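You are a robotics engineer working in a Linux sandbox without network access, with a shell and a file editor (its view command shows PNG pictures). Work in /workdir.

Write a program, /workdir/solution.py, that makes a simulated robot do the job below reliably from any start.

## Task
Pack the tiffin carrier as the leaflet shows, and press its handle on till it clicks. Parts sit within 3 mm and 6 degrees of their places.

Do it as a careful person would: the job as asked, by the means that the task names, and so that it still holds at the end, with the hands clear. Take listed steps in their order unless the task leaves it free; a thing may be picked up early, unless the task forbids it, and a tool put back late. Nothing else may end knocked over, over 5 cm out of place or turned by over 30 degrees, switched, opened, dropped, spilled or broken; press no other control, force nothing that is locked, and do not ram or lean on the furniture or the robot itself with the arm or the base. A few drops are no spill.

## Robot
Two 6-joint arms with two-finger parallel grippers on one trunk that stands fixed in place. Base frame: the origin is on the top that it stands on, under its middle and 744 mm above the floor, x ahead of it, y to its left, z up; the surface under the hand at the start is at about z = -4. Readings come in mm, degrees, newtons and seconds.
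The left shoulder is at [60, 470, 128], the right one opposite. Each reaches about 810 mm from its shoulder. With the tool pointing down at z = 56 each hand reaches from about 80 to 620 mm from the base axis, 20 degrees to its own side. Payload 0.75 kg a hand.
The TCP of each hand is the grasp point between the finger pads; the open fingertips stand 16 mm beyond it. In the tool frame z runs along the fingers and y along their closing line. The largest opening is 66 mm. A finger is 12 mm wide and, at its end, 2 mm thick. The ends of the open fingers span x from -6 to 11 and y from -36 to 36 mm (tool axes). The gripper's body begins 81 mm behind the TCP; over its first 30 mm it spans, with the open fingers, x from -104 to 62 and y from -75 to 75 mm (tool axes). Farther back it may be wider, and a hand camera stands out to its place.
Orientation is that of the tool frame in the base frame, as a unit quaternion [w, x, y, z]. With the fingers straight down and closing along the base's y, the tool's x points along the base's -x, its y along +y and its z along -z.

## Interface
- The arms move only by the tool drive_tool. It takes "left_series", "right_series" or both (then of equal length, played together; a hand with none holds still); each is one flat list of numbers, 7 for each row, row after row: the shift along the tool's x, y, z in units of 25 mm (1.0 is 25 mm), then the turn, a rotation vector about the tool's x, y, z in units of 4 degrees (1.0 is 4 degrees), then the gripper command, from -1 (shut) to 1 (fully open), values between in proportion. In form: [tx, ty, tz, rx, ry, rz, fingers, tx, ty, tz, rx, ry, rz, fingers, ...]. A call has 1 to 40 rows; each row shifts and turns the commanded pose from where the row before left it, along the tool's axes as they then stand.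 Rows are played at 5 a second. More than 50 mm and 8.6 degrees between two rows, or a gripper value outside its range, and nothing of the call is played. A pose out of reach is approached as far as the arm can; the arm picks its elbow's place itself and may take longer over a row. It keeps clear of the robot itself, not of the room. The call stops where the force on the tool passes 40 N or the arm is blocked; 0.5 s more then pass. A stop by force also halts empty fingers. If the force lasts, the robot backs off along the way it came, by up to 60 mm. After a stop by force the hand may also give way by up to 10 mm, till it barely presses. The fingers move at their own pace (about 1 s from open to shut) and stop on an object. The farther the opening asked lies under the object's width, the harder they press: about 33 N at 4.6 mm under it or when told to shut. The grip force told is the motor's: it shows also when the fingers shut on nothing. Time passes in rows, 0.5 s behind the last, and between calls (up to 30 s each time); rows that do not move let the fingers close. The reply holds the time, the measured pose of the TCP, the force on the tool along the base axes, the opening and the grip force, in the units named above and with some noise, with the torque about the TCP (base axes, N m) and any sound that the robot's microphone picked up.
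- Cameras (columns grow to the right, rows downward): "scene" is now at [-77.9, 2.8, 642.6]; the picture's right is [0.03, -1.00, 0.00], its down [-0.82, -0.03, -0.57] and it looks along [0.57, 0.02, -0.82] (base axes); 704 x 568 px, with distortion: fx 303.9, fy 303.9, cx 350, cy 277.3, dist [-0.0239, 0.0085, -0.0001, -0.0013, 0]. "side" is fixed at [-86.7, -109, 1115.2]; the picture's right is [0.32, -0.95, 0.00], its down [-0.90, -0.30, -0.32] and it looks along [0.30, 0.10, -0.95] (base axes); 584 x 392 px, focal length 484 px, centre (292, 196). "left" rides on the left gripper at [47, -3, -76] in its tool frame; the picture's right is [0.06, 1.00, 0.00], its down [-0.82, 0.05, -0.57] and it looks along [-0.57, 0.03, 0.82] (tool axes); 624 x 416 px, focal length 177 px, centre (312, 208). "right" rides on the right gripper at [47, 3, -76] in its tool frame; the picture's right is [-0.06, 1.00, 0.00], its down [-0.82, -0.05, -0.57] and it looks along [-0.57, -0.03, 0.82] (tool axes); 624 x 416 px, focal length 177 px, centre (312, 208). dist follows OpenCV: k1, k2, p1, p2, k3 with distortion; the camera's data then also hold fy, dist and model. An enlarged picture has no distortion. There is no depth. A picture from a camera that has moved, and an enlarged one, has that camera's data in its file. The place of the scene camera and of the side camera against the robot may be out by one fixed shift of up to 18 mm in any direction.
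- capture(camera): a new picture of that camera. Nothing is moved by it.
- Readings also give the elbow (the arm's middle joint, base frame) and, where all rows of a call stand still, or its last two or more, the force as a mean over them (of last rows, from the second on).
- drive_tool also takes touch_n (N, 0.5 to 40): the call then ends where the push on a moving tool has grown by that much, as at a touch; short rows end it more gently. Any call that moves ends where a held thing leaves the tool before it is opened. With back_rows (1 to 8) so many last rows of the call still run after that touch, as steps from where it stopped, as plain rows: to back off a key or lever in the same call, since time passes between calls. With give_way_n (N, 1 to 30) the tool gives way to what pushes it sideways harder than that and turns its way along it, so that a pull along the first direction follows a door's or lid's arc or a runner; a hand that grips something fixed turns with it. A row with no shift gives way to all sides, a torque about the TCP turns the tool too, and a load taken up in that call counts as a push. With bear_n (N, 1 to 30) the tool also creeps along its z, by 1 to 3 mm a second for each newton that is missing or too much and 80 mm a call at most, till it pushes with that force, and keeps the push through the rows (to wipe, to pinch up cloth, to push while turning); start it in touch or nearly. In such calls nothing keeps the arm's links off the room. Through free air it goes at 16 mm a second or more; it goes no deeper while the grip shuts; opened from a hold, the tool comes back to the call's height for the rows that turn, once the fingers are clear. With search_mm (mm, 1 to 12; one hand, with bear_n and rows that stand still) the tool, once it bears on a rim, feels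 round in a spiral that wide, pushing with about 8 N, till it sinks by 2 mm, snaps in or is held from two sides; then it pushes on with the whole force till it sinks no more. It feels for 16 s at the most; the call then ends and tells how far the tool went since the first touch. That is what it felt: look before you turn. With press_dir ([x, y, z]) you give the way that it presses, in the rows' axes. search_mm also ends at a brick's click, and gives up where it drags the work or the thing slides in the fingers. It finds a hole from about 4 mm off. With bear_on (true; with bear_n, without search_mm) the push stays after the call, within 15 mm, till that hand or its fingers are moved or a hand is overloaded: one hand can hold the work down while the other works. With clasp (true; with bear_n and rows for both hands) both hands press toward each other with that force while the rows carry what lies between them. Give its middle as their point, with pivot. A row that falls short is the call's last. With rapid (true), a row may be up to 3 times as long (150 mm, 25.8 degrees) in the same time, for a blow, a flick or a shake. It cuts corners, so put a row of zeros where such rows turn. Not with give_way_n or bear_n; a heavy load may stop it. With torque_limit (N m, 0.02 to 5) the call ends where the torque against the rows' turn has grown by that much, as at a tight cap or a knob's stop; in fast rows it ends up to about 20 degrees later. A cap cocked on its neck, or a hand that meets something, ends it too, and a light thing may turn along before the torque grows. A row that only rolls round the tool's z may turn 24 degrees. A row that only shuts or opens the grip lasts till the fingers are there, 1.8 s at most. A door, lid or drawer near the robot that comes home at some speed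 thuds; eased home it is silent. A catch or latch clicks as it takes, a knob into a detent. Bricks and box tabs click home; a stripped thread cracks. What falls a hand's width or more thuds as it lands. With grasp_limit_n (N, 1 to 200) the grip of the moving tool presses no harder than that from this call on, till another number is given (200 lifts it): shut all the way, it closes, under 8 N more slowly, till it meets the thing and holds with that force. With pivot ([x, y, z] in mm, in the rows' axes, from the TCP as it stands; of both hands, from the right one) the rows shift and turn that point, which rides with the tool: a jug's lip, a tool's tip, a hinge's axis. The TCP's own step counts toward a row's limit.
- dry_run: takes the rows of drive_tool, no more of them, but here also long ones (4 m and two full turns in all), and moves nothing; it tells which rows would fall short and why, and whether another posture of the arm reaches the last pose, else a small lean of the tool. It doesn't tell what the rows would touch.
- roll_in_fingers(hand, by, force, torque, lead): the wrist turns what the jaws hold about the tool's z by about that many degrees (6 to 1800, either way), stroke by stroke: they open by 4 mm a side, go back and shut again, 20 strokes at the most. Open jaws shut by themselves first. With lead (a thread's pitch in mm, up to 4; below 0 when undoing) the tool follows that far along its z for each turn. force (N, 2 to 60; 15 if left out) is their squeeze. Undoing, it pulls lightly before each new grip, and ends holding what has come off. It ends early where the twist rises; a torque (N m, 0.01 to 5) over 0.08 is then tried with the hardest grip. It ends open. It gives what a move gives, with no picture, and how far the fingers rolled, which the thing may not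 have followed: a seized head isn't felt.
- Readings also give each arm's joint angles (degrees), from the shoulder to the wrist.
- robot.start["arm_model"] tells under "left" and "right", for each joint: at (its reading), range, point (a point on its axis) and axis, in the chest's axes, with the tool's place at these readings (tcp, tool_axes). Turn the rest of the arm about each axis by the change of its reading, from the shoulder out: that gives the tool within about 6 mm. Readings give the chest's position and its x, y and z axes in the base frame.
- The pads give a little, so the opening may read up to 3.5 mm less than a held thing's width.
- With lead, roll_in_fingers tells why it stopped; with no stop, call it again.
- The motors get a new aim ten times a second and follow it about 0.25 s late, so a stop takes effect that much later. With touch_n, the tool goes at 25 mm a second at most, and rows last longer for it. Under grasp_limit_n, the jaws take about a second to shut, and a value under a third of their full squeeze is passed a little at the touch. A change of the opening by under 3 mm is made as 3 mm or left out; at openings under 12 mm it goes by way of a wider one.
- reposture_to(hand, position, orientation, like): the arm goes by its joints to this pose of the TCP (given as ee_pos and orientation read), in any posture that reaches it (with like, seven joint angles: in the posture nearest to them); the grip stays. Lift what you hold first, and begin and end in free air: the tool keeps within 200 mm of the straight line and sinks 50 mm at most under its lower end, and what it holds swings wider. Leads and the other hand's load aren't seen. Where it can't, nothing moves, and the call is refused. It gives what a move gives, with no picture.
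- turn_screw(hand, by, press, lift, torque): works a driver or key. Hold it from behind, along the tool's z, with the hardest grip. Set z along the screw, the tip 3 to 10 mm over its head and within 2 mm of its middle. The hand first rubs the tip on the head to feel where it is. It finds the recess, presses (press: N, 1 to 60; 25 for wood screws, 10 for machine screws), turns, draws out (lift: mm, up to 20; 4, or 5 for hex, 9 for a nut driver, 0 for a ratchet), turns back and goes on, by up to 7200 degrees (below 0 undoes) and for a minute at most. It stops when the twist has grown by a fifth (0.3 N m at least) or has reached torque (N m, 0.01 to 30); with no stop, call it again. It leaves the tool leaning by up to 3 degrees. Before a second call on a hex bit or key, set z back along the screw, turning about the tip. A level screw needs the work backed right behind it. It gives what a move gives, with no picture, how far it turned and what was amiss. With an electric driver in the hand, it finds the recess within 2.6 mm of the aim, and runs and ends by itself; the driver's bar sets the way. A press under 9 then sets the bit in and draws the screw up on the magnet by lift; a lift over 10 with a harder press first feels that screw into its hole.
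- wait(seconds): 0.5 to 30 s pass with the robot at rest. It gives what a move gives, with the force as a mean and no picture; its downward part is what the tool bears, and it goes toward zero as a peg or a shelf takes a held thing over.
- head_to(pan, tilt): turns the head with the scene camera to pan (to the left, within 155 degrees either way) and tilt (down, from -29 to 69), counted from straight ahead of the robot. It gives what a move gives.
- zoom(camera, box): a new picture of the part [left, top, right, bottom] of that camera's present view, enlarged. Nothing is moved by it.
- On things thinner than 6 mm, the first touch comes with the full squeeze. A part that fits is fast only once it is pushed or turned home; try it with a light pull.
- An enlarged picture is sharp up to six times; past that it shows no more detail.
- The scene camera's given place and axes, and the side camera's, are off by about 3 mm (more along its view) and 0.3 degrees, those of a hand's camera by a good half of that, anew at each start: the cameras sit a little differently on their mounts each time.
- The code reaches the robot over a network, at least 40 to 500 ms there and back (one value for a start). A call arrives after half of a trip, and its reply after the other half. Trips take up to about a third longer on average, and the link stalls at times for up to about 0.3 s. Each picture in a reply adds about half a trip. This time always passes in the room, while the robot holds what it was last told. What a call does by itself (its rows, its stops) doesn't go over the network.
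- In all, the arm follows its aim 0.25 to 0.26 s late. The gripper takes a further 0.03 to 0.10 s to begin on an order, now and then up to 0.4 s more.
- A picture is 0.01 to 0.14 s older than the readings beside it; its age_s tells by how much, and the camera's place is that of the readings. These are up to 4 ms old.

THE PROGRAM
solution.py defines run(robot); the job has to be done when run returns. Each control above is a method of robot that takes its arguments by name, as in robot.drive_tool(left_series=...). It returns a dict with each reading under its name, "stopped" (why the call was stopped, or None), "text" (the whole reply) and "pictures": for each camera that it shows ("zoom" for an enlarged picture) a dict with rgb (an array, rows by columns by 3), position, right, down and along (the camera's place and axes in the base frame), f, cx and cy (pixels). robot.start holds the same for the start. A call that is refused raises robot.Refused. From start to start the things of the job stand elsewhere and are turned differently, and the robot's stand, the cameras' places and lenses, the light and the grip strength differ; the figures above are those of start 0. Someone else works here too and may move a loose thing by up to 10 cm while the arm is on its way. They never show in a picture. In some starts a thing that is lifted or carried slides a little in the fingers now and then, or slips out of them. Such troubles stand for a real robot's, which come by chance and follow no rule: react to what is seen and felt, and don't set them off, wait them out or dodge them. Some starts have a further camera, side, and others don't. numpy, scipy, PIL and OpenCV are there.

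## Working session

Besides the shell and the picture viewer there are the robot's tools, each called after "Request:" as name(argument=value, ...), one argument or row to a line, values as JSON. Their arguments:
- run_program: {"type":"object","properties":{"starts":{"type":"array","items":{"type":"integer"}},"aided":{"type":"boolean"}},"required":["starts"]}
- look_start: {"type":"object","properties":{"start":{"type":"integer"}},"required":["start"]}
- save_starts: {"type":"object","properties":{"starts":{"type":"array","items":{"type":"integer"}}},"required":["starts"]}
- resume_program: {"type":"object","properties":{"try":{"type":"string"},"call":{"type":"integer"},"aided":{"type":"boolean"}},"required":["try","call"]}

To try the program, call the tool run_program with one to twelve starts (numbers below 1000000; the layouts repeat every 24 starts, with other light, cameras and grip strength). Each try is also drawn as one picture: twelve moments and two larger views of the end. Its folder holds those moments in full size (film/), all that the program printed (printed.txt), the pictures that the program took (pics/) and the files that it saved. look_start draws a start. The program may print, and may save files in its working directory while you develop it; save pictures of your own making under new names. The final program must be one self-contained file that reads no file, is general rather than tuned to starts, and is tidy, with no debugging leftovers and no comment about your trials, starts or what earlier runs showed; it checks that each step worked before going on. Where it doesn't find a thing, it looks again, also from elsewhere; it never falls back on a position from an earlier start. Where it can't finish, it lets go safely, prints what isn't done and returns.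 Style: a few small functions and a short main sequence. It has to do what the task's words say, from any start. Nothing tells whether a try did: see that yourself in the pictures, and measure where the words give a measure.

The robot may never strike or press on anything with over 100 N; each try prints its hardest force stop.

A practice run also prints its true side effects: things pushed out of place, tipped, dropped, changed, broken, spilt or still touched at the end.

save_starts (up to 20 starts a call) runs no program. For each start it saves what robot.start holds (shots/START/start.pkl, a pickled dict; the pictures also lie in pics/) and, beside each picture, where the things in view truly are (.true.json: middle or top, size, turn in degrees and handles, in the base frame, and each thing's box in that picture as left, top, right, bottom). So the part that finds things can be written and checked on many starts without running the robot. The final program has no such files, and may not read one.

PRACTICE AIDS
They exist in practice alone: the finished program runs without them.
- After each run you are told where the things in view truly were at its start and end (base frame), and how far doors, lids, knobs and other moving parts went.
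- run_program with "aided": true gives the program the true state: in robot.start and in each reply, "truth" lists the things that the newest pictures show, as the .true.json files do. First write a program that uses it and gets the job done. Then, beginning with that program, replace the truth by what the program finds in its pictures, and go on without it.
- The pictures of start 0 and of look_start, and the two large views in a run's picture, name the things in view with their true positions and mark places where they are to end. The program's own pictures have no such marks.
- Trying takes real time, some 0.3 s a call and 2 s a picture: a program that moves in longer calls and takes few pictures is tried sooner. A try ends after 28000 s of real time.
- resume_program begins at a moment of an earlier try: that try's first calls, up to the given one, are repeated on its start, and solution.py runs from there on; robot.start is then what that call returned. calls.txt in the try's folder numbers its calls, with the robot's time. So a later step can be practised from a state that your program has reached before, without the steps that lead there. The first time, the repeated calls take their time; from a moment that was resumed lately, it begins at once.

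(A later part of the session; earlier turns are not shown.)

```bash
cd /workdir && cat src/arm.py src/plan.py
```

```text
from parts import *


# ---------------------------------------------------------------- an arm

UPPER_ARM, ELBOW_SET, FOREARM, WRIST = 305.9, 11.22, 300.0, 199.7
LOWEST, HIGHEST = np.array([-120, -100, 20, -178, -8, -178]), np.array([120, 72, 172, 178, 122, 178])
FOREARM_SHAPES = [Drum(32, (-FOREARM, 25), count=16)]


@lru_cache
def hand_shapes(opening):
    sections = [(15, (-4, 9), (0, 3)), (-52, (-26, 30), (4, 25)), (-78, (-18, 22), (4, 25))]
    corners = np.array([(x, opening / 2 + y, z) for z, xs, ys in sections for x in xs for y in ys])
    fingers = [Hull(corners * [1, side, 1], 8, 2) for side in SIDES]
    boxes = [((-18, 30), 75, (-103, -78)), ((-40, 20), 20, (-140, -88)),
             ((-112, -40), 22, (-143, -99)), ((30, 62), 10, (-97, -74))]
    return fingers + [block(x, (-y, y), z, 8, 6) for x, y, z in boxes] + [Drum(40, (-225, -135), count=16)]


class Arm:
    """One arm. Its poses are those of the room as the scene camera sees it.

    What its readings lack of that is learnt from pictures: offsets of its joints, and a shift and a skew for the rest.
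    The motors' aim runs ahead of the joints by lead against their friction, and by strain where the tool presses.
    The part in the fingers is its load, and hold is that part's pose in the tool's axes.
    """

    def __init__(self, robot, side):
        self.robot, self.side, self.sign = robot, side, 1 if side == "left" else -1
        self.shoulder = np.add(robot.start["chest position"], (60, 470 * self.sign, 0))
        self.offsets, self.shift, self.skew, self.sightings = np.zeros(6), np.eye(4), np.eye(4), []
        self.lead, self.strain, self.fingers, self.load, self.hold, self.sounds = 0, 0, 66, None, None, ""
        self.read(robot.start)

    def read(self, reply):
        w, x, y, z = reply[self.side + "_orientation"]
        attitude = turn(Rotation.from_quat([x, y, z, w]).as_rotvec(degrees=True))
        self.reading = shift(*reply[self.side + "_ee_pos"]) @ attitude
        self.opening, self.bears = reply[self.side + "_grip_width"], reply[self.side + "_ft_force"][2] > 13
        rounded = np.delete(reply[self.side + "_joint angles"], 2) * [-self.sign, 1, 1, -self.sign, 1, -self.sign]
        self.angles = self.joints(self.shift @ self.reading @ self.skew, rounded) + self.offsets
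        self.reply = {k: v for k, v in reply.items() if k != 'pictures'}  # dev
        return reply

    @property
    def pose(self):
        return self.tool(self.angles)

    def mend(self, pose):
        """Takes note that the hand is truly at this pose."""
        def misses(x):
            found = [x / [12, 12, 12, 0.7, 0.7, 1, 2, 2, 2]]
            for angles, seen in self.sightings:
                tool = shift(*x[:3]) @ self.links(angles + x[3:])[1]
                found += [(seen - tool)[:3, 3] / 3, rotvec(inv(tool) @ seen) / 0.7]
            return np.concatenate(found)

        self.sightings.append((self.angles - self.offsets, pose))
        self.offsets = least_squares(misses, np.zeros(9), loss="soft_l1", f_scale=2).x[3:]
        self.angles = self.sightings[-1][0] + self.offsets
        tool = self.links(self.angles)[1]
        self.shift = shift(*(pose - tool)[:3, 3])
        self.skew = inv(self.shift @ tool) @ pose
        log('  mend', self.side, self.offsets, self.shift[:3, 3], rotvec(self.skew))  # dev

    def links(self, q):
        """The end of the forearm and the tool, as they would read at these joint angles."""
        elbow = shift(*self.shoulder) @ turn(q[0] * Z) @ turn((q[1] + ELBOW_SET) * Y) @ shift(z=UPPER_ARM)
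        forearm = elbow @ turn((q[2] - ELBOW_SET) * Y) @ shift(z=FOREARM)
        return forearm, forearm @ turn(q[3] * Z) @ turn(q[4] * Y) @ turn(q[5] * Z) @ shift(z=WRIST)

    def tool(self, q):
        return self.shift @ self.links(q)[1] @ self.skew

    def joints(self, pose, near=None):
        """The joint angles for a pose: those nearest to near, else those with the wrist bent forward."""
        pose = inv(self.shift) @ pose @ inv(self.skew)
        wrist = pose[:3, 3] - WRIST * pose[:3, 2] - self.shoulder
        reach = norm(wrist)
        bend = np.arccos(np.clip((reach**2 - UPPER_ARM**2 - FOREARM**2) / (2 * UPPER_ARM * FOREARM), -1, 1))
        lean = np.arccos(wrist[2] / reach) - np.arctan2(FOREARM * np.sin(bend), UPPER_ARM + FOREARM * np.cos(bend))
        lean, bend = np.degrees([lean, bend])
        rest = turn(-(lean + bend) * Y) @ turn(-bearing(wrist) * Z) @ pose
        q = np.array([bearing(wrist), lean - ELBOW_SET, bend + ELBOW_SET,
                      bearing(rest[:2, 2]), tilt(rest), bearing(rest[2, :2] * [-1, 1])])
        if near is None:
            return q
        return near + min(wrap(q - near), wrap(q * [1, 1, 1, 1, -1, 1] + [0, 0, 0, 180, 0, 180] - near), key=norm)

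    def trace(self, poses, start):
        """The joint angles along a row of poses."""
        path = [start]
        for pose in poses:
            path.append(self.joints(pose, path[-1]))

    def bodies(self, q=None, opening=None):
        forearm, tool = self.links(self.angles if q is None else q)
        hand = hand_shapes(round(opening or self.opening))
        return [(hand, self.shift @ tool @ self.skew), (FOREARM_SHAPES, self.shift @ forearm)]

    def drawn_in(self, pose, by):
        """A pose shifted on the level toward the shoulder."""
        return shift(*by * unit((self.shoulder - pose[:3, 3])[:2])) @ pose

    def friction(self, q):
        """By how many degrees each joint's command has to lead before the joint moves."""
        reach = norm((self.links(q)[1][:3, 3] - self.shoulder)[:2])
        return np.array([0.1, 0.3 + reach / 640, 0.42, 0.15, 0.22, 0.1])

    def drive(self, commands, **options):
        """Moves the motors' aim as from each of these sets of joint angles to the next."""
        tools = [self.links(q - self.offsets)[1] for q in commands]
        steps = [inv(a) @ b for a, b in zip(tools, tools[1:])]
        rows = [np.r_[step[:3, 3] / 25, rotvec(step) / 4, self.fingers / 33 - 1] for step in steps]
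        for first in range(0, len(rows), 40):
            series = {self.side + "_series": np.ravel(rows[first:first + 40]).tolist()}
            reply = self.read(self.robot.drive_tool(**series, **options))
            [log('  TEXT', l) for l in reply['text'].split('\n') if not l.startswith(('left', 'right', 'time', 'chest', 'head', 'stops so'))]  # dev
            self.sounds += reply["text"].partition("heard:")[2]
            if reply["stopped"]:
                self.lead = self.strain = 0
                raise Trouble(f"the {self.side} arm was stopped: {reply['stopped']}")

    def follow(self, path, speed):
        """Moves along a path of joint angles at up to speed (mm a row), easing in and out."""
        tools = [self.tool(q) for q in path]
        pace = [max(norm((b - a)[:3, 3]) / speed, norm(rotvec(inv(a) @ b)) / 6.5) for a, b in zip(tools, tools[1:])]
        clock = np.r_[0, np.cumsum(np.maximum(pace, abs(np.diff(path, axis=0)).max(1) / 9) + 1e-6)]
        part = np.linspace(0, 1, int(1.5 * clock[-1]) + 3)
        aims = np.array([np.interp(clock[-1] * part**2 * (3 - 2 * part), clock, joint) for joint in path.T]).T
        commands = [aims[0] + self.lead + self.strain]
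        for before, aim in zip(aims, aims[1:]):
            friction = self.friction(aim)
            self.lead = np.clip(self.lead + friction * np.clip(8 * (aim - before), -1, 1), -friction, friction)
            commands.append(aim + self.lead + self.strain)
        before = self.reply  # dev
        self.drive(commands)
        record(self, aims, commands, before)  # dev

    def move(self, pose, speed=15, within=2.0, tries=3):
        """Moves straight to a pose and makes up for what the soft joints fall short; the height counts less."""
        for attempt in range(tries):
            miss = (self.pose - pose)[:3, 3]
            level = abs(miss[2]) < 1 + within or self.bears and miss[2] > 0
            if attempt and level and max(norm(miss[:2]), norm(rotvec(inv(pose) @ self.pose))) < within:
                break
            if attempt and norm(miss) > 20:
                self.strain = self.strain + self.joints(pose, self.angles) - self.angles
                raise Trouble(f"the {self.side} arm is held back")
            self.follow(self.trace(line(self.pose, shift(z=miss[2] * level) @ pose), self.angles), speed)
            log('   move', self.side, (self.pose - pose)[:3, 3], rotvec(self.pose @ inv(pose)), self.angles - self.joints(pose, self.angles), self.reply[self.side + '_ft_force'])  # dev

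    def push(self, pose):
        """Makes for a pose beyond what the tool meets; what is left of the way adds to the strain."""
        path = self.trace(line(self.pose, pose), self.angles)
        self.follow(path, 5)
        self.strain = self.strain + path[-1] - self.angles
        log('   push', self.side, (self.pose - pose)[:3, 3], rotvec(self.pose @ inv(pose)), self.strain, self.reply[self.side + '_ft_force'], self.opening)  # dev

    def ease(self):
        """Stops pressing."""
        strain, self.strain = self.strain, 0
        if np.any(strain):
            self.drive(np.linspace(self.angles + strain, self.angles, 7) + self.lead)

    def grip(self, opening, **options):
        self.fingers = opening
        self.drive([self.angles] * 4, **options)

    def holds(self):
        log('  hold', self.opening, self.reply[self.side + '_gripper_force'], self.reply['time_s'])  # dev
        return max(1.5, self.load.width - 7) < self.opening < self.load.width + 6


def log(*a):  # dev
    with open('log.txt', 'a') as f, np.printoptions(precision=2, suppress=True, linewidth=200): print(*[round(x, 2) if isinstance(x, float) else x for x in a], file=f)  # dev
from arm import *


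# ---------------------------------------------------------------- choosing grasps and ways

BACK = shift(z=-70)
PRESSES = either_way([leaning((0, 0, 56), 0, lean) @ shift(-7, 0, -14) for lean in (25, 35, 45)])


def distance(path):
    """The length of a path in degrees; the big joints count more."""
    return abs(np.diff(path, axis=0) * [3, 3, 2, 1, 1, 1]).max(1).sum()


class Planner:
    """Weighs an arm's ways by how near they come to the table, to other bodies and to the ends of its joints."""

    def __init__(self, arm, bodies, floor):
        self.arm, self.points, self.floor = arm, cloud(bodies), floor

    def gaps(self, shapes, pose):
        """How far a body is from the others, and from the table."""
        local = apply(inv(pose), self.points)
        local = local[np.sum(local**2, 1) < 300**2]
        gaps = [shape.distance(apply(inv(shape.pose), local)).min(initial=99) for shape in shapes]
        return min(gaps), cloud([(shapes, pose)])[:, 2].min() - self.floor + 8

    def margins(self, q, opening, load, hold):
        bodies = self.arm.bodies(q, opening) + ([(load.shapes, self.arm.tool(q) @ hold)] if load else [])
        return np.concatenate([q - LOWEST, HIGHEST - q, *[self.gaps(*body) for body in bodies]])

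    def risk(self, path, opening, load=None, hold=None, leaving=False):
        """Near 0 for a path with room to spare, 1 or more for one that touches something or is out of reach.

        With leaving, a tight place at the start does not count for as long as the path leads away from it.
        """
        worst, before = 2.0 * np.any(abs(np.diff(path, axis=0)) > 40), -np.inf
        for q in path:
            if worst < 1:
                margins = self.margins(q, opening, load, hold)
                leaving, before = leaving & (margins > before), margins
                worst = max(worst, norm(np.exp(-margins / 10) * ~leaving))
        return min(worst, 2.0)

    def swing(self, a, b, hold):
        """The way from a to b with all joints turning evenly; what is held level at both ends is kept level."""
        path = np.linspace(a, b, int(distance([a, b]) / 8) + 2)
        if hold is None or max(tilt(self.arm.tool(q) @ hold) for q in (a, b)) > 8:
            return path
        tools = [self.arm.tool(q) for q in path[1:]]
        return self.arm.trace([levelling(tool @ hold) @ tool for tool in tools[:-1]] + tools[-1:], a)

    def route(self, start, pose, opening=None, load=None, hold=None):
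        """The risk and the path of the best way to a pose: direct, or by a point in the free air."""
        arm, goal = self.arm, self.arm.joints(pose)
        paths = [self.swing(start, goal, hold)]
        middle, high = arm.tool(paths[0][len(paths[0]) // 2]), self.floor + TIPS + 110
        places = [(*arm.tool(q)[:2, 3], z) for q in (start, goal) for z in (high - 150, high)]
        places += product((230, 330), (180 * arm.sign, 330 * arm.sign), (high - 120, high))
        vias = [shift(*place - middle[:3, 3]) @ middle for place in places] + [arm.drawn_in(pose, 110)]
        for via in map(arm.joints, vias):
            paths.append(np.vstack([self.swing(start, via, hold), self.swing(via, goal, hold)]))
        best = 9.0, 2.0, None
        for path in sorted(paths, key=distance):
            detour = distance(path) / 4000
            if detour < best[0] and abs(path[-1] - goal).max() < 1:
                risk = self.risk(path, opening, load, hold, leaving=True)
                best = min(best, (risk + detour, risk, path), key=lambda item: item[0])
        return best[1:]

    def straight(self, poses, opening):
        """The risk of going straight from each of the poses to the next."""
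        start = self.arm.joints(poses[0])
        if self.risk([start], opening) > 1:
            return 2.0
        path = self.arm.trace([pose for a, b in zip(poses, poses[1:]) for pose in line(a, b)], start)
        return self.risk(path, opening)


def choose_grasp(planner, part):
    """The safest way to take and seat a part: its risk, the tool in the part's axes, the part's turn in its base."""
    options = []
    for grasp in part.grasps:
        failures = sum(np.allclose(grasp[2], other[2]) for other in part.tried)
        ends, doubt = [], (180 - tilt(grasp)) / 500 + 0.06 * failures
        for spin in part.turns:
            way = [part.aim(planner.arm, spin @ grasp, z) for z in (*part.stops[:2], part.seat)]
            ends.append((planner.straight([*way, way[-1] @ BACK], part.width + 10), spin))
        ends = sorted((end for end in ends if end[0] < 1), key=lambda end: end[0])[:2]
        for spin in part.turns if ends else []:
            tool = part.pose @ spin @ grasp
            risk = planner.straight([tool @ BACK, tool, *part.way_up(planner.arm, tool)], part.opening)
            options += [(risk + end + doubt, spin @ grasp, last @ inv(spin)) for end, last in ends if risk < 1]
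    best = 9.0, None, None
    for risk, grasp, spin in sorted(options, key=lambda option: option[0])[:12]:
        if risk + 0.15 < best[0]:
            start = planner.arm.joints(part.way_up(planner.arm, part.pose @ grasp)[-1])
            carry = planner.route(start, part.aim(planner.arm, spin @ grasp), part.width, part, inv(grasp))[0]
            if carry < 1 and risk + carry < best[0]:
                best = risk + carry, grasp, spin
    return best


def choose_hand(planners, part):
    """The arm, grasp and turn for a part; a further arm is weighed only where the first has little room."""
    best = 9.0, None, None, None
    for planner in planners:
        if best[0] > 0.9:
            best = min(best, (*choose_grasp(planner, part), planner.arm), key=lambda option: option[0])
    risk, grasp, spin, arm = best
    if grasp is None:
        raise Trouble(f"there is no room to take the {part.name}")
    log('=====', part.name, arm.side, risk, 'lean', 180 - tilt(grasp), grasp[:3, 3], 'up', grasp[2, 0] < 0.01)  # dev
    return arm, grasp, spin


def choose_touch(planners, handle):
    """The arm that has the most room to press on the handle, and the tool for that in the handle's axes."""
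    options = []
    for planner, spin, touch in product(planners, handle.turns, PRESSES):
        tool = handle.pose @ spin @ touch
        options.append((planner.straight([tool @ BACK, tool], handle.opening), planner.arm, spin @ touch))
    return min(options, key=lambda option: option[0])[1:]
```

```bash
cd /workdir && cat src/geo.py src/vis.py; cat M.sh L.sh; ls runs/025_start47; cat x6.py
```

```text
"""Packs the tiffin carrier in the leaflet's order and presses its handle home.

Things are found by fitting their shapes to the pictures. One hand carries a part while the camera of the other
watches it go down between the frame's uprights. A step that goes wrong is undone and begun anew.
"""
from contextlib import suppress
from copy import copy
from functools import lru_cache
from itertools import product

import cv2
import numpy as np
from scipy import ndimage
from scipy.optimize import least_squares
from scipy.spatial import ConvexHull
from scipy.spatial.transform import Rotation

X, Y, Z = np.eye(3)
SIDES = (-1, 1)


class Trouble(Exception):
    """A step did not work out."""


# ---------------------------------------------------------------- poses (4 x 4; mm and degrees)

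def shift(x=0.0, y=0.0, z=0.0):
    pose = np.eye(4)
    pose[:3, 3] = x, y, z
    return pose


def turn(vector):
    pose = np.eye(4)
    pose[:3, :3] = cv2.Rodrigues(np.radians(np.asarray(vector, float)))[0]
    return pose


def nudge(twist):
    return shift(*twist[:3]) @ turn(twist[3:])


def leaning(point, heading, lean):
    """A tool pose whose fingers point down and, by lean, toward heading."""
    return shift(*point) @ turn(heading * Z) @ turn((180 - lean) * Y)


def inv(pose):
    return np.linalg.inv(pose)


def norm(vectors):
    return np.linalg.norm(vectors, axis=-1)


def unit(vectors):
    return vectors / (norm(vectors)[..., None] + 1e-12)


def apply(pose, points):
    return np.asarray(points, float) @ pose[:3, :3].T + pose[:3, 3]


def rotvec(pose):
    return Rotation.from_matrix(pose[:3, :3]).as_rotvec(degrees=True)


def bearing(vector):
    return np.degrees(np.arctan2(vector[1], vector[0]))


def tilt(pose):
    return np.degrees(np.arccos(np.clip(pose[2, 2], -1, 1)))


def wrap(angle, period=360):
    return (angle + period / 2) % period - period / 2


def about(point, vector):
    """A turn about a point."""
    return shift(*point) @ turn(vector) @ shift(*-point)


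def levelling(pose):
    """The turn about a pose's origin that sets it upright."""
    return about(pose[:3, 3], tilt(pose) * unit(np.cross(pose[:3, 2], Z)))


def line(a, b):
    """Poses on the straight way from just after a up to b."""
    step = inv(a) @ b
    twist = np.r_[step[:3, 3], rotvec(step)]
    count = int(max(norm(twist[:3]) / 12, norm(twist[3:]) / 4)) + 1
    return [a @ nudge(twist * (i + 1) / count) for i in range(count)]
from geo import *


# ---------------------------------------------------------------- shapes: their edges and what they hide

def circle(radius, z, count):
    """Points round the z axis, and the tangents there."""
    angle = (np.arange(count) + 0.5) * 2 * np.pi / count
    out = np.stack([np.cos(angle), np.sin(angle), 0 * angle], 1)
    return radius * out + z * Z, np.cross(Z, out)


def segment(a, b, count):
    part = (np.arange(count)[:, None] + 0.7) / (count + 0.4)
    return a + part * (b - a), np.tile(unit(b - a), (count, 1))


def edge(points, tangents, aside=0.0, shade=0.0):
    """Rows of point, tangent, mm to one side in the picture, and the side that is lighter (0: either)."""
    return np.c_[points, tangents, np.full(len(points), aside), np.full(len(points), shade)]


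class Hull:
    """A convex solid with these corners, and edge points pitch apart. It hides all within halo of it."""

    mute = False

    def __init__(self, corners, pitch=3.0, halo=-0.1):
        hull, found = ConvexHull(np.array(corners, float)), []
        self.planes, self.pose, self.halo = np.unique(hull.equations.round(6), axis=0), np.eye(4), halo
        for i, neighbours in enumerate(hull.neighbors):
            for j in neighbours[neighbours > i]:
                if hull.equations[i, :3] @ hull.equations[j, :3] < 0.85:
                    a, b = hull.points[np.intersect1d(hull.simplices[i], hull.simplices[j])]
                    found.append(edge(*segment(a, b, round(norm(b - a) / pitch))))
        self.creases = np.vstack(found)
        self.points = np.vstack([hull.points, self.creases[::3, :3]])

    def edges(self, eye):
        return self.creases

    def span(self, points, rays):
        """From where to where each ray runs inside the shape."""
        rate = self.planes[:, :3] @ rays.T
        meets = -(self.planes[:, :3] @ points.T + self.planes[:, 3:] - self.halo) / rate
        return np.where(rate < 0, meets, -np.inf).max(0), np.where(rate > 0, meets, np.inf).min(0)

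    def distance(self, points):
        return (self.planes[:, :3] @ points.T + self.planes[:, 3:]).max(0)


def block(x, y, z, *more):
    return Hull(list(product(x, y, z)), *more)


class Drum:
    """A cylinder about z, open at its top; rims tells which of its two ends show as edges."""

    mute = False

    def __init__(self, radius, z, pose=np.eye(4), rims=(0, 1), count=60):
        self.radius, self.z, self.pose, self.count = radius, z, pose, count
        self.rims = [edge(*circle(radius, z[k], count)) for k in rims]
        self.points = np.vstack([circle(radius, height, count // 2)[0] for height in np.arange(z[1], z[0], -20)])

    def edges(self, eye):
        spread = np.degrees(np.arccos(min(1, self.radius / norm(eye[:2]))))
        feet = [apply(turn((bearing(eye) + side * spread) * Z), self.radius * X) for side in SIDES]
        count = int(np.ptp(self.z) / 2.5) if np.ptp(self.z) > 12 else 0
        flanks = [edge(*segment(foot + self.z[0] * Z, foot + self.z[1] * Z, count)) for foot in feet]
        return np.vstack(self.rims + flanks)

    def face(self, eye):
        """Some points on the side that is turned to the eye."""
        return np.array([apply(turn((bearing(eye) + angle) * Z), [self.radius, 0, np.interp(part, (0, 1), self.z)])
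                         for angle in (-30, 0, 30) for part in (0.3, 0.7)])

    def span(self, points, rays):
        flat = np.sum(rays[:, :2] ** 2, 1)
        middle = -np.sum(points[:, :2] * rays[:, :2], 1) / flat
        half = np.sqrt(np.maximum(0, middle**2 - (norm(points[:, :2]) ** 2 - (self.radius - 0.1) ** 2) / flat))
        ends = np.sort([(z - points[:, 2]) / rays[:, 2] for z in (self.z[0] + 0.1, self.z[1] - 0.1)], 0)
        enter, leave = np.maximum(middle - half, ends[0]), np.minimum(middle + half, ends[1])
        return enter, np.where((enter < 0) & (leave == ends[1]) & (rays[:, 2] > 0), 0, leave)

    def distance(self, points):
        x, y, z = points.T
        return np.maximum(np.hypot(x, y) - self.radius, np.maximum(self.z[0] - z, z - self.z[1]))


class Bead(Drum):
    """The dark rim of a pot: a ring of this half width and half height, with its top at z = 0."""

    def __init__(self, radius, width, height):
        super().__init__(radius - width, (-46, -height), count=20)
        self.middle, self.half = circle(radius, -height, 90), (width, height)

    def edges(self, eye):
        points, tangents = self.middle
        up = abs(unit(np.cross(tangents, eye - points))[:, 2])
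        aside = np.linalg.norm(np.c_[np.sqrt(1 - up**2), up] * self.half, 1.5, axis=1)
        return np.vstack([edge(points, tangents, side * aside, side) for side in SIDES])


class Flange(Drum):
    """A thin, pale disc: of its top rim only the far side shows, and of its lower rim the near side."""

    def edges(self, eye):
        low, high = edge(*circle(self.radius, self.z[0], self.count), shade=1), self.rims[1]
        return np.where(low[:, :2] @ eye[:2, None] > self.radius**2, low, high)


def moved(shape, pose, mute=False):
    """A copy of a shape at another pose; a mute one hides things but shows no edges."""
    shape = copy(shape)
    shape.pose, shape.mute = pose @ shape.pose, mute
    return shape


def cloud(bodies):
    """Points all over the bodies; a body is a pair of shapes and pose."""
    return np.vstack([apply(pose @ shape.pose, shape.points) for shapes, pose in bodies for shape in shapes])


def hidden(points, eye, bodies):
    """Which of the points the bodies hide from the eye."""
    covered = np.zeros(len(points), bool)
    for shapes, pose in bodies:
        for shape in shapes:
            back = inv(pose @ shape.pose)
            local = apply(back, points)
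            enter, leave = shape.span(local, apply(back, eye) - local + 1e-9)
            covered |= (np.maximum(enter, 0) < leave) & (leave < 1)
    return covered


def edges_seen(shapes, pose, eye, others=()):
    """The edges of a body that show from the eye, in the body's axes."""
    rows = []
    for shape in shapes:
        if not shape.mute:
            found = shape.edges(apply(inv(pose @ shape.pose), eye))
            rows.append(np.c_[apply(shape.pose, found[:, :3]), found[:, 3:6] @ shape.pose[:3, :3].T, found[:, 6:]])
    rows = np.vstack(rows)
    return rows[~hidden(apply(pose, rows[:, :3]), eye, [(shapes, pose), *others])]


# ---------------------------------------------------------------- pictures, and fitting shapes to them

def camera_pose(picture):
    pose = shift(*picture["position"])
    pose[:3, :3] = Rotation.from_matrix(np.column_stack([picture[k] for k in ("right", "down", "along")])).as_matrix()
    return pose


class View:
    """A picture with its camera; mend carries the camera's reported place to its true one."""
    count = -1  # dev

    def __init__(self, picture, mend=np.eye(4)):
        self.pose, self.f = mend @ camera_pose(picture), picture["f"]
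        self.eye, self.centre = self.pose[:3, 3], np.array([picture["cx"], picture["cy"]]) - 0.5
        self.rgb = cv2.GaussianBlur(np.asarray(picture["rgb"], np.float32), (0, 0), 0.7)
        self.size = np.array(self.rgb.shape[1::-1])
        self.index = View.count  # dev

    def resized(self, factor):
        small = copy(self)
        small.rgb = cv2.resize(self.rgb, None, fx=factor, fy=factor, interpolation=cv2.INTER_AREA)
        small.f, small.centre = self.f * factor, (self.centre + 0.5) * factor - 0.5
        small.size = np.array(small.rgb.shape[1::-1])
        return small

    def scale(self, points):
        """Pixels to a millimetre at these points."""
        return self.f / np.maximum(1, (points - self.eye) @ self.pose[:3, 2])

    def pixels(self, points):
        return self.centre + (points - self.eye) @ self.pose[:3, :2] * self.scale(points)[..., None]

    def shows(self, points, margin=3):
        pixels = self.pixels(points)
        return np.all((pixels > margin) & (pixels < self.size - 1 - margin), -1)

    def sample(self, pixels, image):
        return cv2.remap(image, np.float32(pixels), None, cv2.INTER_LINEAR, borderMode=cv2.BORDER_REPLICATE)


class Outline:
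    """The edges of a body that one view should show, and the picture's edges within reach (mm) of each."""

    def __init__(self, view, shapes, pose, others, reach):
        rows = edges_seen(shapes, pose, view.eye, others)
        rows = rows[view.shows(apply(pose, rows[:, :3]))]
        points = apply(pose, rows[:, :3])
        self.view, self.local, self.scale, self.origin = view, rows[:, :3], view.scale(points), view.pixels(points)
        along = (view.pixels(points + 0.1 * rows[:, 3:6] @ pose[:3, :3].T) - self.origin) / 0.1
        self.normal, self.aside = unit(along)[:, ::-1] * [1, -1], rows[:, 6] * self.scale
        self.length = np.minimum(1, norm(along) / self.scale)
        if len(rows):
            self.scan(unit(along), rows[:, 7], int(reach * np.median(self.scale)) + 4)

    def scan(self, along, shade, reach):
        steps = np.arange(-reach - 2, reach + 3)
        across = self.origin[:, None] + (self.aside[:, None] + steps)[..., None] * self.normal[:, None]
        strips = np.array([self.view.sample(across + k * along[:, None], self.view.rgb) for k in (-3, -1.5, 0, 1.5, 3)])
        profile = strips.mean(0)
        slope = (profile[:, 2:] - profile[:, :-2]) / 2
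        size = norm(slope) * (shade[:, None] * slope.sum(2) >= 0)
        before, here, after = size[:, :-2], size[:, 1:-1], size[:, 2:]
        clean = np.maximum(0, here - norm(strips[4] - strips[0])[:, 2:-2] / 4)
        faint = 2 + 0.015 * norm(profile[:, 2:-2])
        self.weight = (here > before) * (here >= after) * clean**2 / (clean**2 + faint**2)
        self.offset = steps[2:-2] + np.clip((after - before) / (4 * here - 2 * before - 2 * after + 1e-6), -1, 1)

    def moved(self, pose):
        return np.sum((self.view.pixels(apply(pose, self.local)) - self.origin) * self.normal, 1)

    def pull(self, pose, blur):
        """For each edge point, the pixels to the picture's edge nearby, and how surely there is one."""
        gap = self.offset - self.moved(pose)[:, None]
        weight = self.weight * np.exp(-0.5 * (gap / np.maximum(0.9, blur * self.scale)[:, None]) ** 2)
        total = weight.sum(1)
        return (weight * gap).sum(1) / (total + 1e-9), np.minimum(1, total)


def outlines(views, shapes, pose, others, reach):
    return [o for o in (Outline(view, shapes, pose, others, reach) for view in views) if len(o.local)]


class Fit:
    """A body's pose, fitted to the views from a guess that is good to about slack (three mm, three degrees).

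    Edges are looked for within about reach (mm); support is the share of them that the pictures show.
    """

    def __init__(self, shapes, guess, views, slack, others=(), reach=4.0):
        twist, stiffness = np.zeros(6), np.diag(1 / np.square(slack, dtype=float))
        for blur in np.geomspace(reach / 2, 0.25, max(2, round(2 * np.log(2 * reach)))):
            self.outlines = outlines(views, shapes, guess @ nudge(twist), others, 3 * blur)
            probes = [guess @ nudge(twist + step) for step in 0.01 * np.eye(6)]
            slopes = [np.stack([o.moved(probe) for probe in probes], 1) / 0.01 for o in self.outlines]
            for _ in range(4):
                matrix, vector = stiffness.copy(), -stiffness @ twist
                for outline, slope in zip(self.outlines, slopes):
                    gap, outline.sure = outline.pull(guess @ nudge(twist), blur)
                    weighted = slope.T * outline.sure * outline.length / (3 + (2 * blur * outline.scale) ** 2)
                    matrix, vector = matrix + weighted @ slope, vector + weighted @ gap
                twist += np.linalg.solve(matrix, vector)
        self.pose = guess @ nudge(twist)
        self.args = shapes, guess, views, slack, others, reach  # dev
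        expected = sum(outline.length.sum() for outline in self.outlines)
        self.support = sum(outline.sure @ outline.length for outline in self.outlines) / (expected + 10)
#!/bin/bash
# M.sh RUN from to : very compact
/workdir/L.sh "$@" | grep -v "^ *mend\|^ *hold\|^ *wide" | sed 's/| true//; s/ \(left\|right\) / /; s/\([0-9]\.[0-9]\)[0-9]\([] ,]\)/\1\2/g' | sed 's/^\( move [^]]*\] [^]]*\]\) [^]]*\]/\1/' | cut -c1-170
#!/bin/bash
# L.sh RUN [from-pattern]: compact log
f=$(ls -d /workdir/runs/$1*|head -1)/log.txt
sed -n "/${2:-.}/,/${3:-NEVER}/p" $f | sed 's/  */ /g; s/\[ /[/g; s/ \]/]/g; s/\. / /g; s/\.\]/]/g' | cut -c1-220
calls.txt
drives.pkl
film
film.png
fits.pkl
log.txt
ov_001.jpg
ov_002.jpg
ov_003.jpg
ov_004.jpg
ov_005.jpg
ov_006.jpg
ov_007.jpg
ov_008.jpg
ov_009.jpg
ov_010.jpg
ov_011.jpg
ov_012.jpg
ov_013.jpg
ov_014.jpg
ov_015.jpg
ov_016.jpg
ov_017.jpg
ov_018.jpg
ov_019.jpg
ov_020.jpg
ov_021.jpg
ov_022.jpg
ov_023.jpg
ov_024.jpg
ov_025.jpg
ov_026.jpg
ov_027.jpg
ov_028.jpg
ov_029.jpg
ov_030.jpg
ov_031.jpg
ov_032.jpg
ov_033.jpg
ov_034.jpg
ov_035.jpg
ov_036.jpg
ov_037.jpg
ov_038.jpg
ov_039.jpg
ov_040.jpg
ov_041.jpg
ov_042.jpg
ov_043.jpg
ov_044.jpg
ov_045.jpg
ov_046.jpg
ov_047.jpg
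ov_048.jpg
ov_049.jpg
ov_050.jpg
ov_051.jpg
ov_052.jpg
ov_053.jpg
ov_054.jpg
ov_055.jpg
ov_056.jpg
ov_057.jpg
ov_058.jpg
ov_059.jpg
ov_060.jpg
ov_061.jpg
ov_062.jpg
ov_063.jpg
ov_064.jpg
ov_065.jpg
ov_067.jpg
ov_068.jpg
ov_069.jpg
ov_070.jpg
ov_071.jpg
ov_073.jpg
ov_074.jpg
ov_075.jpg
ov_076.jpg
ov_077.jpg
ov_079.jpg
ov_080.jpg
ov_081.jpg
ov_082.jpg
ov_083.jpg
ov_085.jpg
ov_086.jpg
ov_087.jpg
ov_088.jpg
ov_089.jpg
ov_091.jpg
ov_092.jpg
ov_093.jpg
ov_094.jpg
ov_095.jpg
ov_097.jpg
ov_098.jpg
ov_099.jpg
ov_100.jpg
ov_101.jpg
pics
printed.txt
solution.py
state0.pkl
state124.pkl
state22.pkl
_seated = Part.seated
FAIL = {'sauce cup': 3, 'lid': 1, 'green pot': 1, 'handle': 1}
def seated(self):
    ok = _seated(self); print('SEATED?', self.name, ok, round(self.misfit(), 1), round(self.height(), 1))
    if FAIL.get(self.name):
        FAIL[self.name] -= 1; return False
    return ok
Part.seated = seated
```

View /workdir/runs/025_start47/film.png

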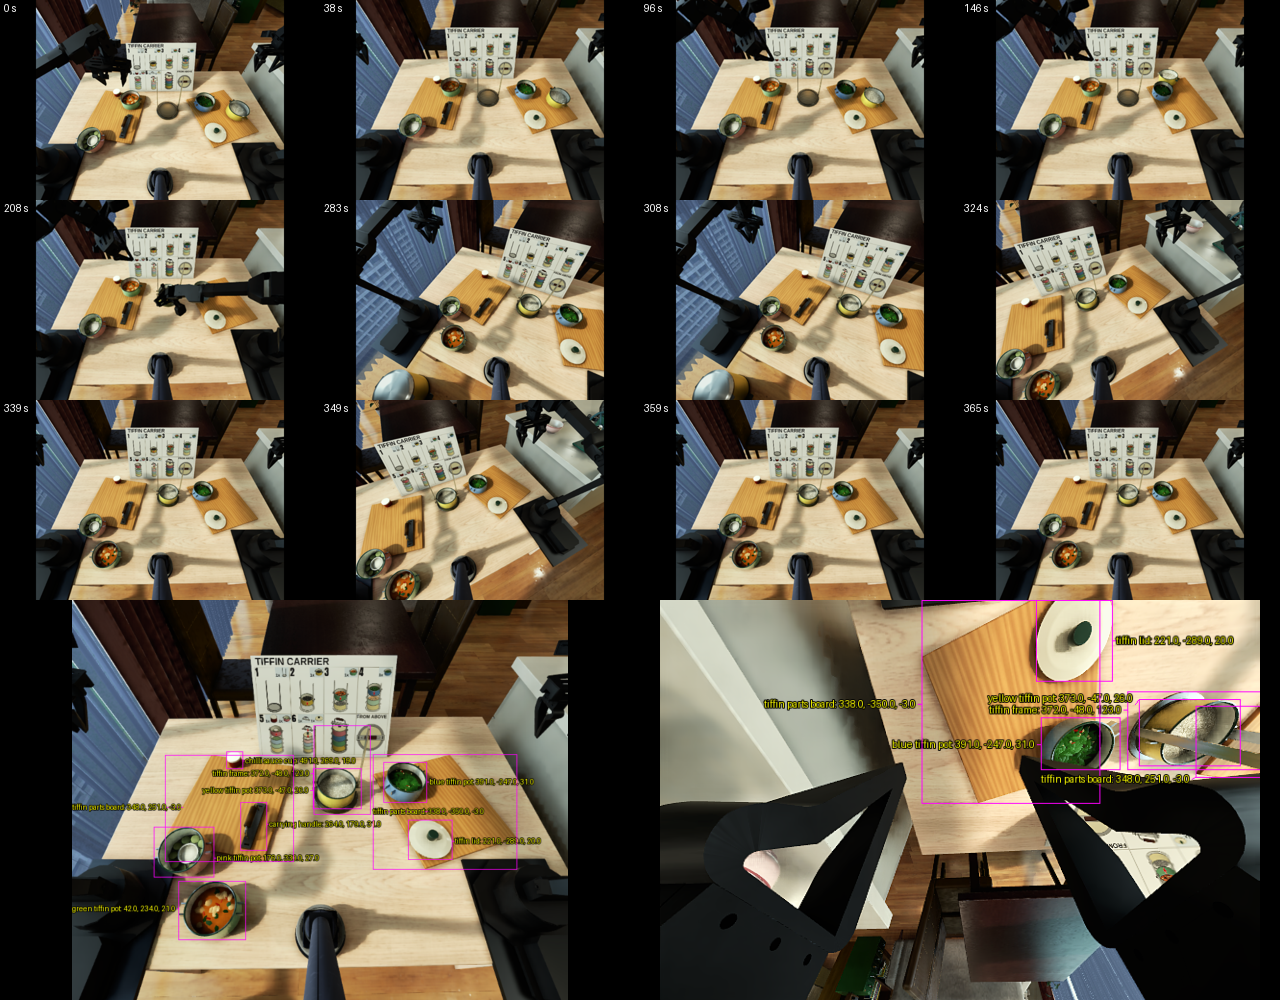

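```bash
cd /workdir && cat runs/025_start47/printed.txt | head -30; grep -n "=====\|TROUBLE\|travel\|TEXT\|hold" runs/025_start47/log.txt | sed 's/  */ /g' | cut -c1-210 | head -60
```

```text
Setback: the yellow pot is not where it was
Setback: the right arm was stopped: stopped in row 10 (right hand): the held thing left the tool; the commanded pose is now the measured one
SEATED? yellow pot True 1.3 -0.1
Setback: the left arm was stopped: stopped in row 17 (left hand): the held thing left the tool; the commanded pose is now the measured one
Setback: the green pot is not to be seen
Setback: the green pot is not to be seen
Setback: the green pot is not to be seen
Setback: the green pot is not to be seen
Setback: the green pot is not to be seen
Setback: the green pot is not to be seen
Setback: the green pot is not to be seen
Not done; still to be packed: green pot, blue pot, sauce cup, pink pot, lid, handle
3:travel left [330. 470. 300.] risk 0.0 [-49.7 -6.01 79.62 -0.13 106.95 -49.63] [ 0. -15.45 92.6 0. 102.85 0. ]
14:travel left [305.92 106.44 371.19] risk 0.0 [ 0.89 -15.24 92.64 -0.47 102.95 0.44] [-52.52 -4.15 74.84 -7.85 73.12 12.37]
17:travel left [330. 470. 300.] risk 0.16 [-53.51 -3.29 74.98 -2.56 72.78 14.98] [ 4.04 -15.03 91.36 -0.41 103.56 3.65]
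18:travel right [ 305.51 -210.76 371.19] risk 0.0 [ -0.23 -13.05 88.05 -0.12 105.8 -0.14] [ 37.71 -18.22 88.92 16.47 76.05 -26.41]
21:travel right [ 330. -470. 300.] risk 0.16 [ 38.69 -18.1 89.33 16.55 76.35 -25.75] [ 1.61 -18.34 94.68 -0.37 103.71 1.54]
25:===== yellow pot right 0.48 lean 36.0 [36.06 39.9 -3.87] up False
26:travel left [305.99 106.43 371.19] risk 0.0 [ 5.32 -15.08 91.63 -1.45 103.44 4.76] [-50.08 -6.45 76.58 -9.74 73.99 14.47]
29:travel right [ 343.64 -373.41 105.11] risk 0.04 [ 1.17 -18.58 94.9 0.36 103.42 1.07] [ 44.8 -12.78 135.93 -42.65 58.52 -75.37]
31:TROUBLE the yellow pot is not where it was
32:travel left [330. 470. 300.] risk 0.16 [-50.79 -5.59 76.15 -8.28 74.37 13.94] [ 3.91 -14.98 91.3 -0.21 103.62 3.7 ]
33:travel right [ 330. -470. 300.] risk 0.16 [ 44.77 -12.52 135.87 -42.84 58.85 -75.33] [ 1.61 -18.34 94.68 -0.37 103.71 1.54]
37:===== yellow pot right 0.56 lean 48.0 [ 42.21 -32.92 1.86] up True
38:travel left [306.02 106.44 371.19] risk 0.0 [ 5.07 -14.97 91.82 -1.69 103.28 4.76] [-50.18 -6.43 76.51 -9.48 74.03 14.47]
41:travel right [ 377.16 -485.34 100.93] risk 0.07 [ 0.88 -17.96 94.62 0.37 103.63 0.67] [ -31.16 -2.34 132.32 52.7 68.11 -124.74]
48: hold 3.6 33.4 111.8
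50: hold 3.6 32.7 114.8
53:travel right [ 356.21 -115. 338.33] risk 0.1 [ -20.7 -6.22 127.85 53.12 67.02 -112.24] [ 70.86 14.52 61.03 -47.95 97.62 77.14]
54: TEXT stopped in row 10 (right hand): the held thing left the tool; the commanded pose is now the measured one
55:TROUBLE the right arm was stopped: stopped in row 10 (right hand): the held thing left the tool; the commanded pose is now the measured one
56: hold 0.0 25.6 120.4
57: hold 0.0 25.6 120.4
59:travel left [330. 470. 300.] risk 0.16 [-50.94 -5.58 76.35 -8.28 74.36 13.85] [ 3.96 -15.08 91.33 -0.05 103.64 3.82]
60:travel right [ 330. -470. 300.] risk 0.17 [-18.67 -27.76 117.1 46.85 79.97 -80.16] [ 0.73 -18.05 93.96 0.17 104.29 0.81]
67:===== yellow pot right 0.54 lean 36.0 [36.06 39.9 -3.87] up False
68:travel left [305.97 106.41 371.19] risk 0.0 [ 5.78 -15.47 91.67 -1.17 103.77 5.14] [-50.28 -6.63 76.69 -9.26 73.97 14.35]
71:travel right [ 477.7 -250.91 107.39] risk 0.04 [ 0.95 -17.92 93.56 0.18 104.75 1.28] [ 36.21 11.25 101.83 -22.04 49.92 -133.75]
78: hold 3.6 33.7 166.6
81: hold 3.7 33.3 170.6
84:travel right [333.04 -31.34 333.37] risk 0.19 [ 34.52 9.66 102.12 -28.65 40.69 -129.22] [ 63.71 11.96 59.39 -10.73 74.93 -161.17]
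85: hold 3.7 32.5 177.2
92: hold 3.7 32.7 181.1
99: hold 3.7 33.2 184.5
106: hold 3.7 32.2 187.8
113: hold 3.7 32.8 191.7
121: hold 3.7 33.6 196.6
129: hold 3.7 33.1 201.5
137: hold 3.7 33.2 204.8
143: hold 3.7 33.3 206.1
149: hold 3.7 32.8 208.4
158:travel left [330. 470. 300.] risk 0.16 [-50.86 -5.85 76.35 -8.14 74.6 13.89] [ 3.94 -15.03 91.33 -0.04 103.64 3.85]
159:travel right [ 330. -470. 300.] risk 0.17 [ 68.26 13.71 102.22 -28.41 36.8 -133.65] [ 1.77 -17.83 93.01 -0.39 104.16 1.61]
163:===== green pot left 0.51 lean 54.0 [-38.4 37.31 3.22] up True
164:travel right [ 305.3 -210.29 371.19] risk 0.0 [ -0.07 -18.25 93.57 1.33 103.86 0.05] [ 41.15 -19.17 88.24 14.25 75.97 -22.64]
167:travel left [350.99 181.01 97.34] risk 0.13 [ 5.04 -15. 91.91 -1.22 103.25 4.59] [ -36.36 -5.79 140.99 -121.04 15.19 131.22]
174: hold 4.9 33.3 256.5
176: hold 4.4 32.7 260.1
179:travel left [333.8 -73.14 340.73] risk 0.04 [-41.33 -3.03 127.69 -79.66 8.15 85.55] [-68.78 17.28 60.31 22.44 52.19 -27.26]
180: TEXT heard: thud
181: TEXT stopped in row 17 (left hand): the held thing left the tool; the commanded pose is now the measured one
182:TROUBLE the left arm was stopped: stopped in row 17 (left hand): the held thing left the tool; the commanded pose is now the measured one
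183: hold 0.0 26.4 266.5
184: hold 0.0 26.4 266.5
186:travel left [330. 470. 300.] risk 0.16 [-22.14 -27.01 96.77 -38.46 69.7 46.09] [ 2.86 -16.16 92.39 0.53 103.41 2.82]
187:travel right [ 330. -470. 300.] risk 0.17 [ 42.22 -18.95 88.06 12.63 76.1 -21.6 ] [ 1.35 -18.28 94.39 0.03 104.08 1.22]
194:TROUBLE the green pot is not to be seen
201:TROUBLE the green pot is not to be seen
208:TROUBLE the green pot is not to be seen
215:TROUBLE the green pot is not to be seen
222:TROUBLE the green pot is not to be seen
229:TROUBLE the green pot is not to be seen
```

```bash
cd /workdir && for r in runs/01[5-9]* runs/02*; do n=$(grep -c "TROUBLE.*left the tool\|TROUBLE.*not between" $r/log.txt 2>/dev/null); if [ "$n" != "0" ] && [ -n "$n" ]; then echo "$r"; grep "=====\|TROUBLE" $r/log.txt | grep -B1 "left the tool\|not between" | sed 's/  */ /g' | cut -c1-150; fi; done; ls runs | cut -c1-3 | uniq -c
```

```text
runs/016_start47
===== blue pot right 0.45 lean 36.0 [-39.76 -35.8 -1. ] up True
TROUBLE the right arm was stopped: stopped in row 9 (right hand): the held thing left the tool; the commanded pose is now the measured one
runs/017_start42
===== green pot left 0.84 lean 54.0 [-34.68 40.76 -1. ] up True
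TROUBLE the left arm was stopped: stopped in row 10 (left hand): the held thing left the tool; the commanded pose is now the measured one
runs/019_start14
===== handle left 0.27 lean 46.92 [ 0.71 0.55 50.05] up True
TROUBLE the left arm was stopped: stopped in row 7 (left hand): the held thing left the tool; the commanded pose is now the measured one
runs/019_start15
===== green pot left 0.51 lean 48.0 [-38.75 36.91 -1. ] up True
TROUBLE the left arm was stopped: stopped in row 7 (left hand): the held thing left the tool; the commanded pose is now the measured one
runs/019_start20
===== green pot left 0.74 lean 42.0 [-34.68 40.76 -1. ] up True
TROUBLE the left arm was stopped: stopped in row 10 (left hand): the held thing left the tool; the commanded pose is now the measured one
runs/021_start52
===== yellow pot right 0.62 lean 36.0 [-36.41 -39.51 -1. ] up False
TROUBLE the right arm was stopped: stopped in row 6 (right hand): the held thing left the tool; the commanded pose is now the measured one
runs/021_start53
===== pink pot left 0.38 lean 54.0 [ 38.75 -36.91 -1. ] up True
TROUBLE the left arm was stopped: stopped in row 8 (left hand): the held thing left the tool; the commanded pose is now the measured one
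runs/021_start71
===== blue pot right 0.37 lean 36.0 [-38.75 -36.91 -1. ] up True
TROUBLE the right arm was stopped: stopped in row 9 (right hand): the held thing left the tool; the commanded pose is now the measured one
runs/023_start66
===== pink pot left 0.52 lean 54.0 [-34.29 41.12 3.22] up True
TROUBLE the left arm was stopped: stopped in row 11 (left hand): the held thing left the tool; the commanded pose is now the measured one
--
===== lid right 0.33 lean 30.0 [ 1.85 -1.07 38.7 ] up True
TROUBLE the right arm was stopped: stopped in row 6 (right hand): the held thing left the tool; the commanded pose is now the measured one
runs/024_start103
===== yellow pot right 1.04 lean 48.0 [-34.44 -40.98 1.86] up True
TROUBLE the right arm was stopped: stopped in row 8 (right hand): the held thing left the tool; the commanded pose is now the measured one
runs/025_start103
===== green pot left 0.43 lean 48.0 [-38.54 37.16 1.86] up True
TROUBLE the left arm was stopped: stopped in row 8 (left hand): the held thing left the tool; the commanded pose is now the measured one
runs/025_start47
===== yellow pot right 0.56 lean 48.0 [ 42.21 -32.92 1.86] up True
TROUBLE the right arm was stopped: stopped in row 10 (right hand): the held thing left the tool; the commanded pose is now the measured one
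--
===== green pot left 0.51 lean 54.0 [-38.4 37.31 3.22] up True
TROUBLE the left arm was stopped: stopped in row 17 (left hand): the held thing left the tool; the commanded pose is now the measured one
      1 003
      1 004
      1 005
      1 006
     12 007
      1 008
      4 009
      1 010
      1 011
      1 012
      1 013
      1 014
      3 015
      6 016
      8 017
      4 018
      8 019
      2 020
     10 021
      3 022
      8 023
     11 024
      4 025
```

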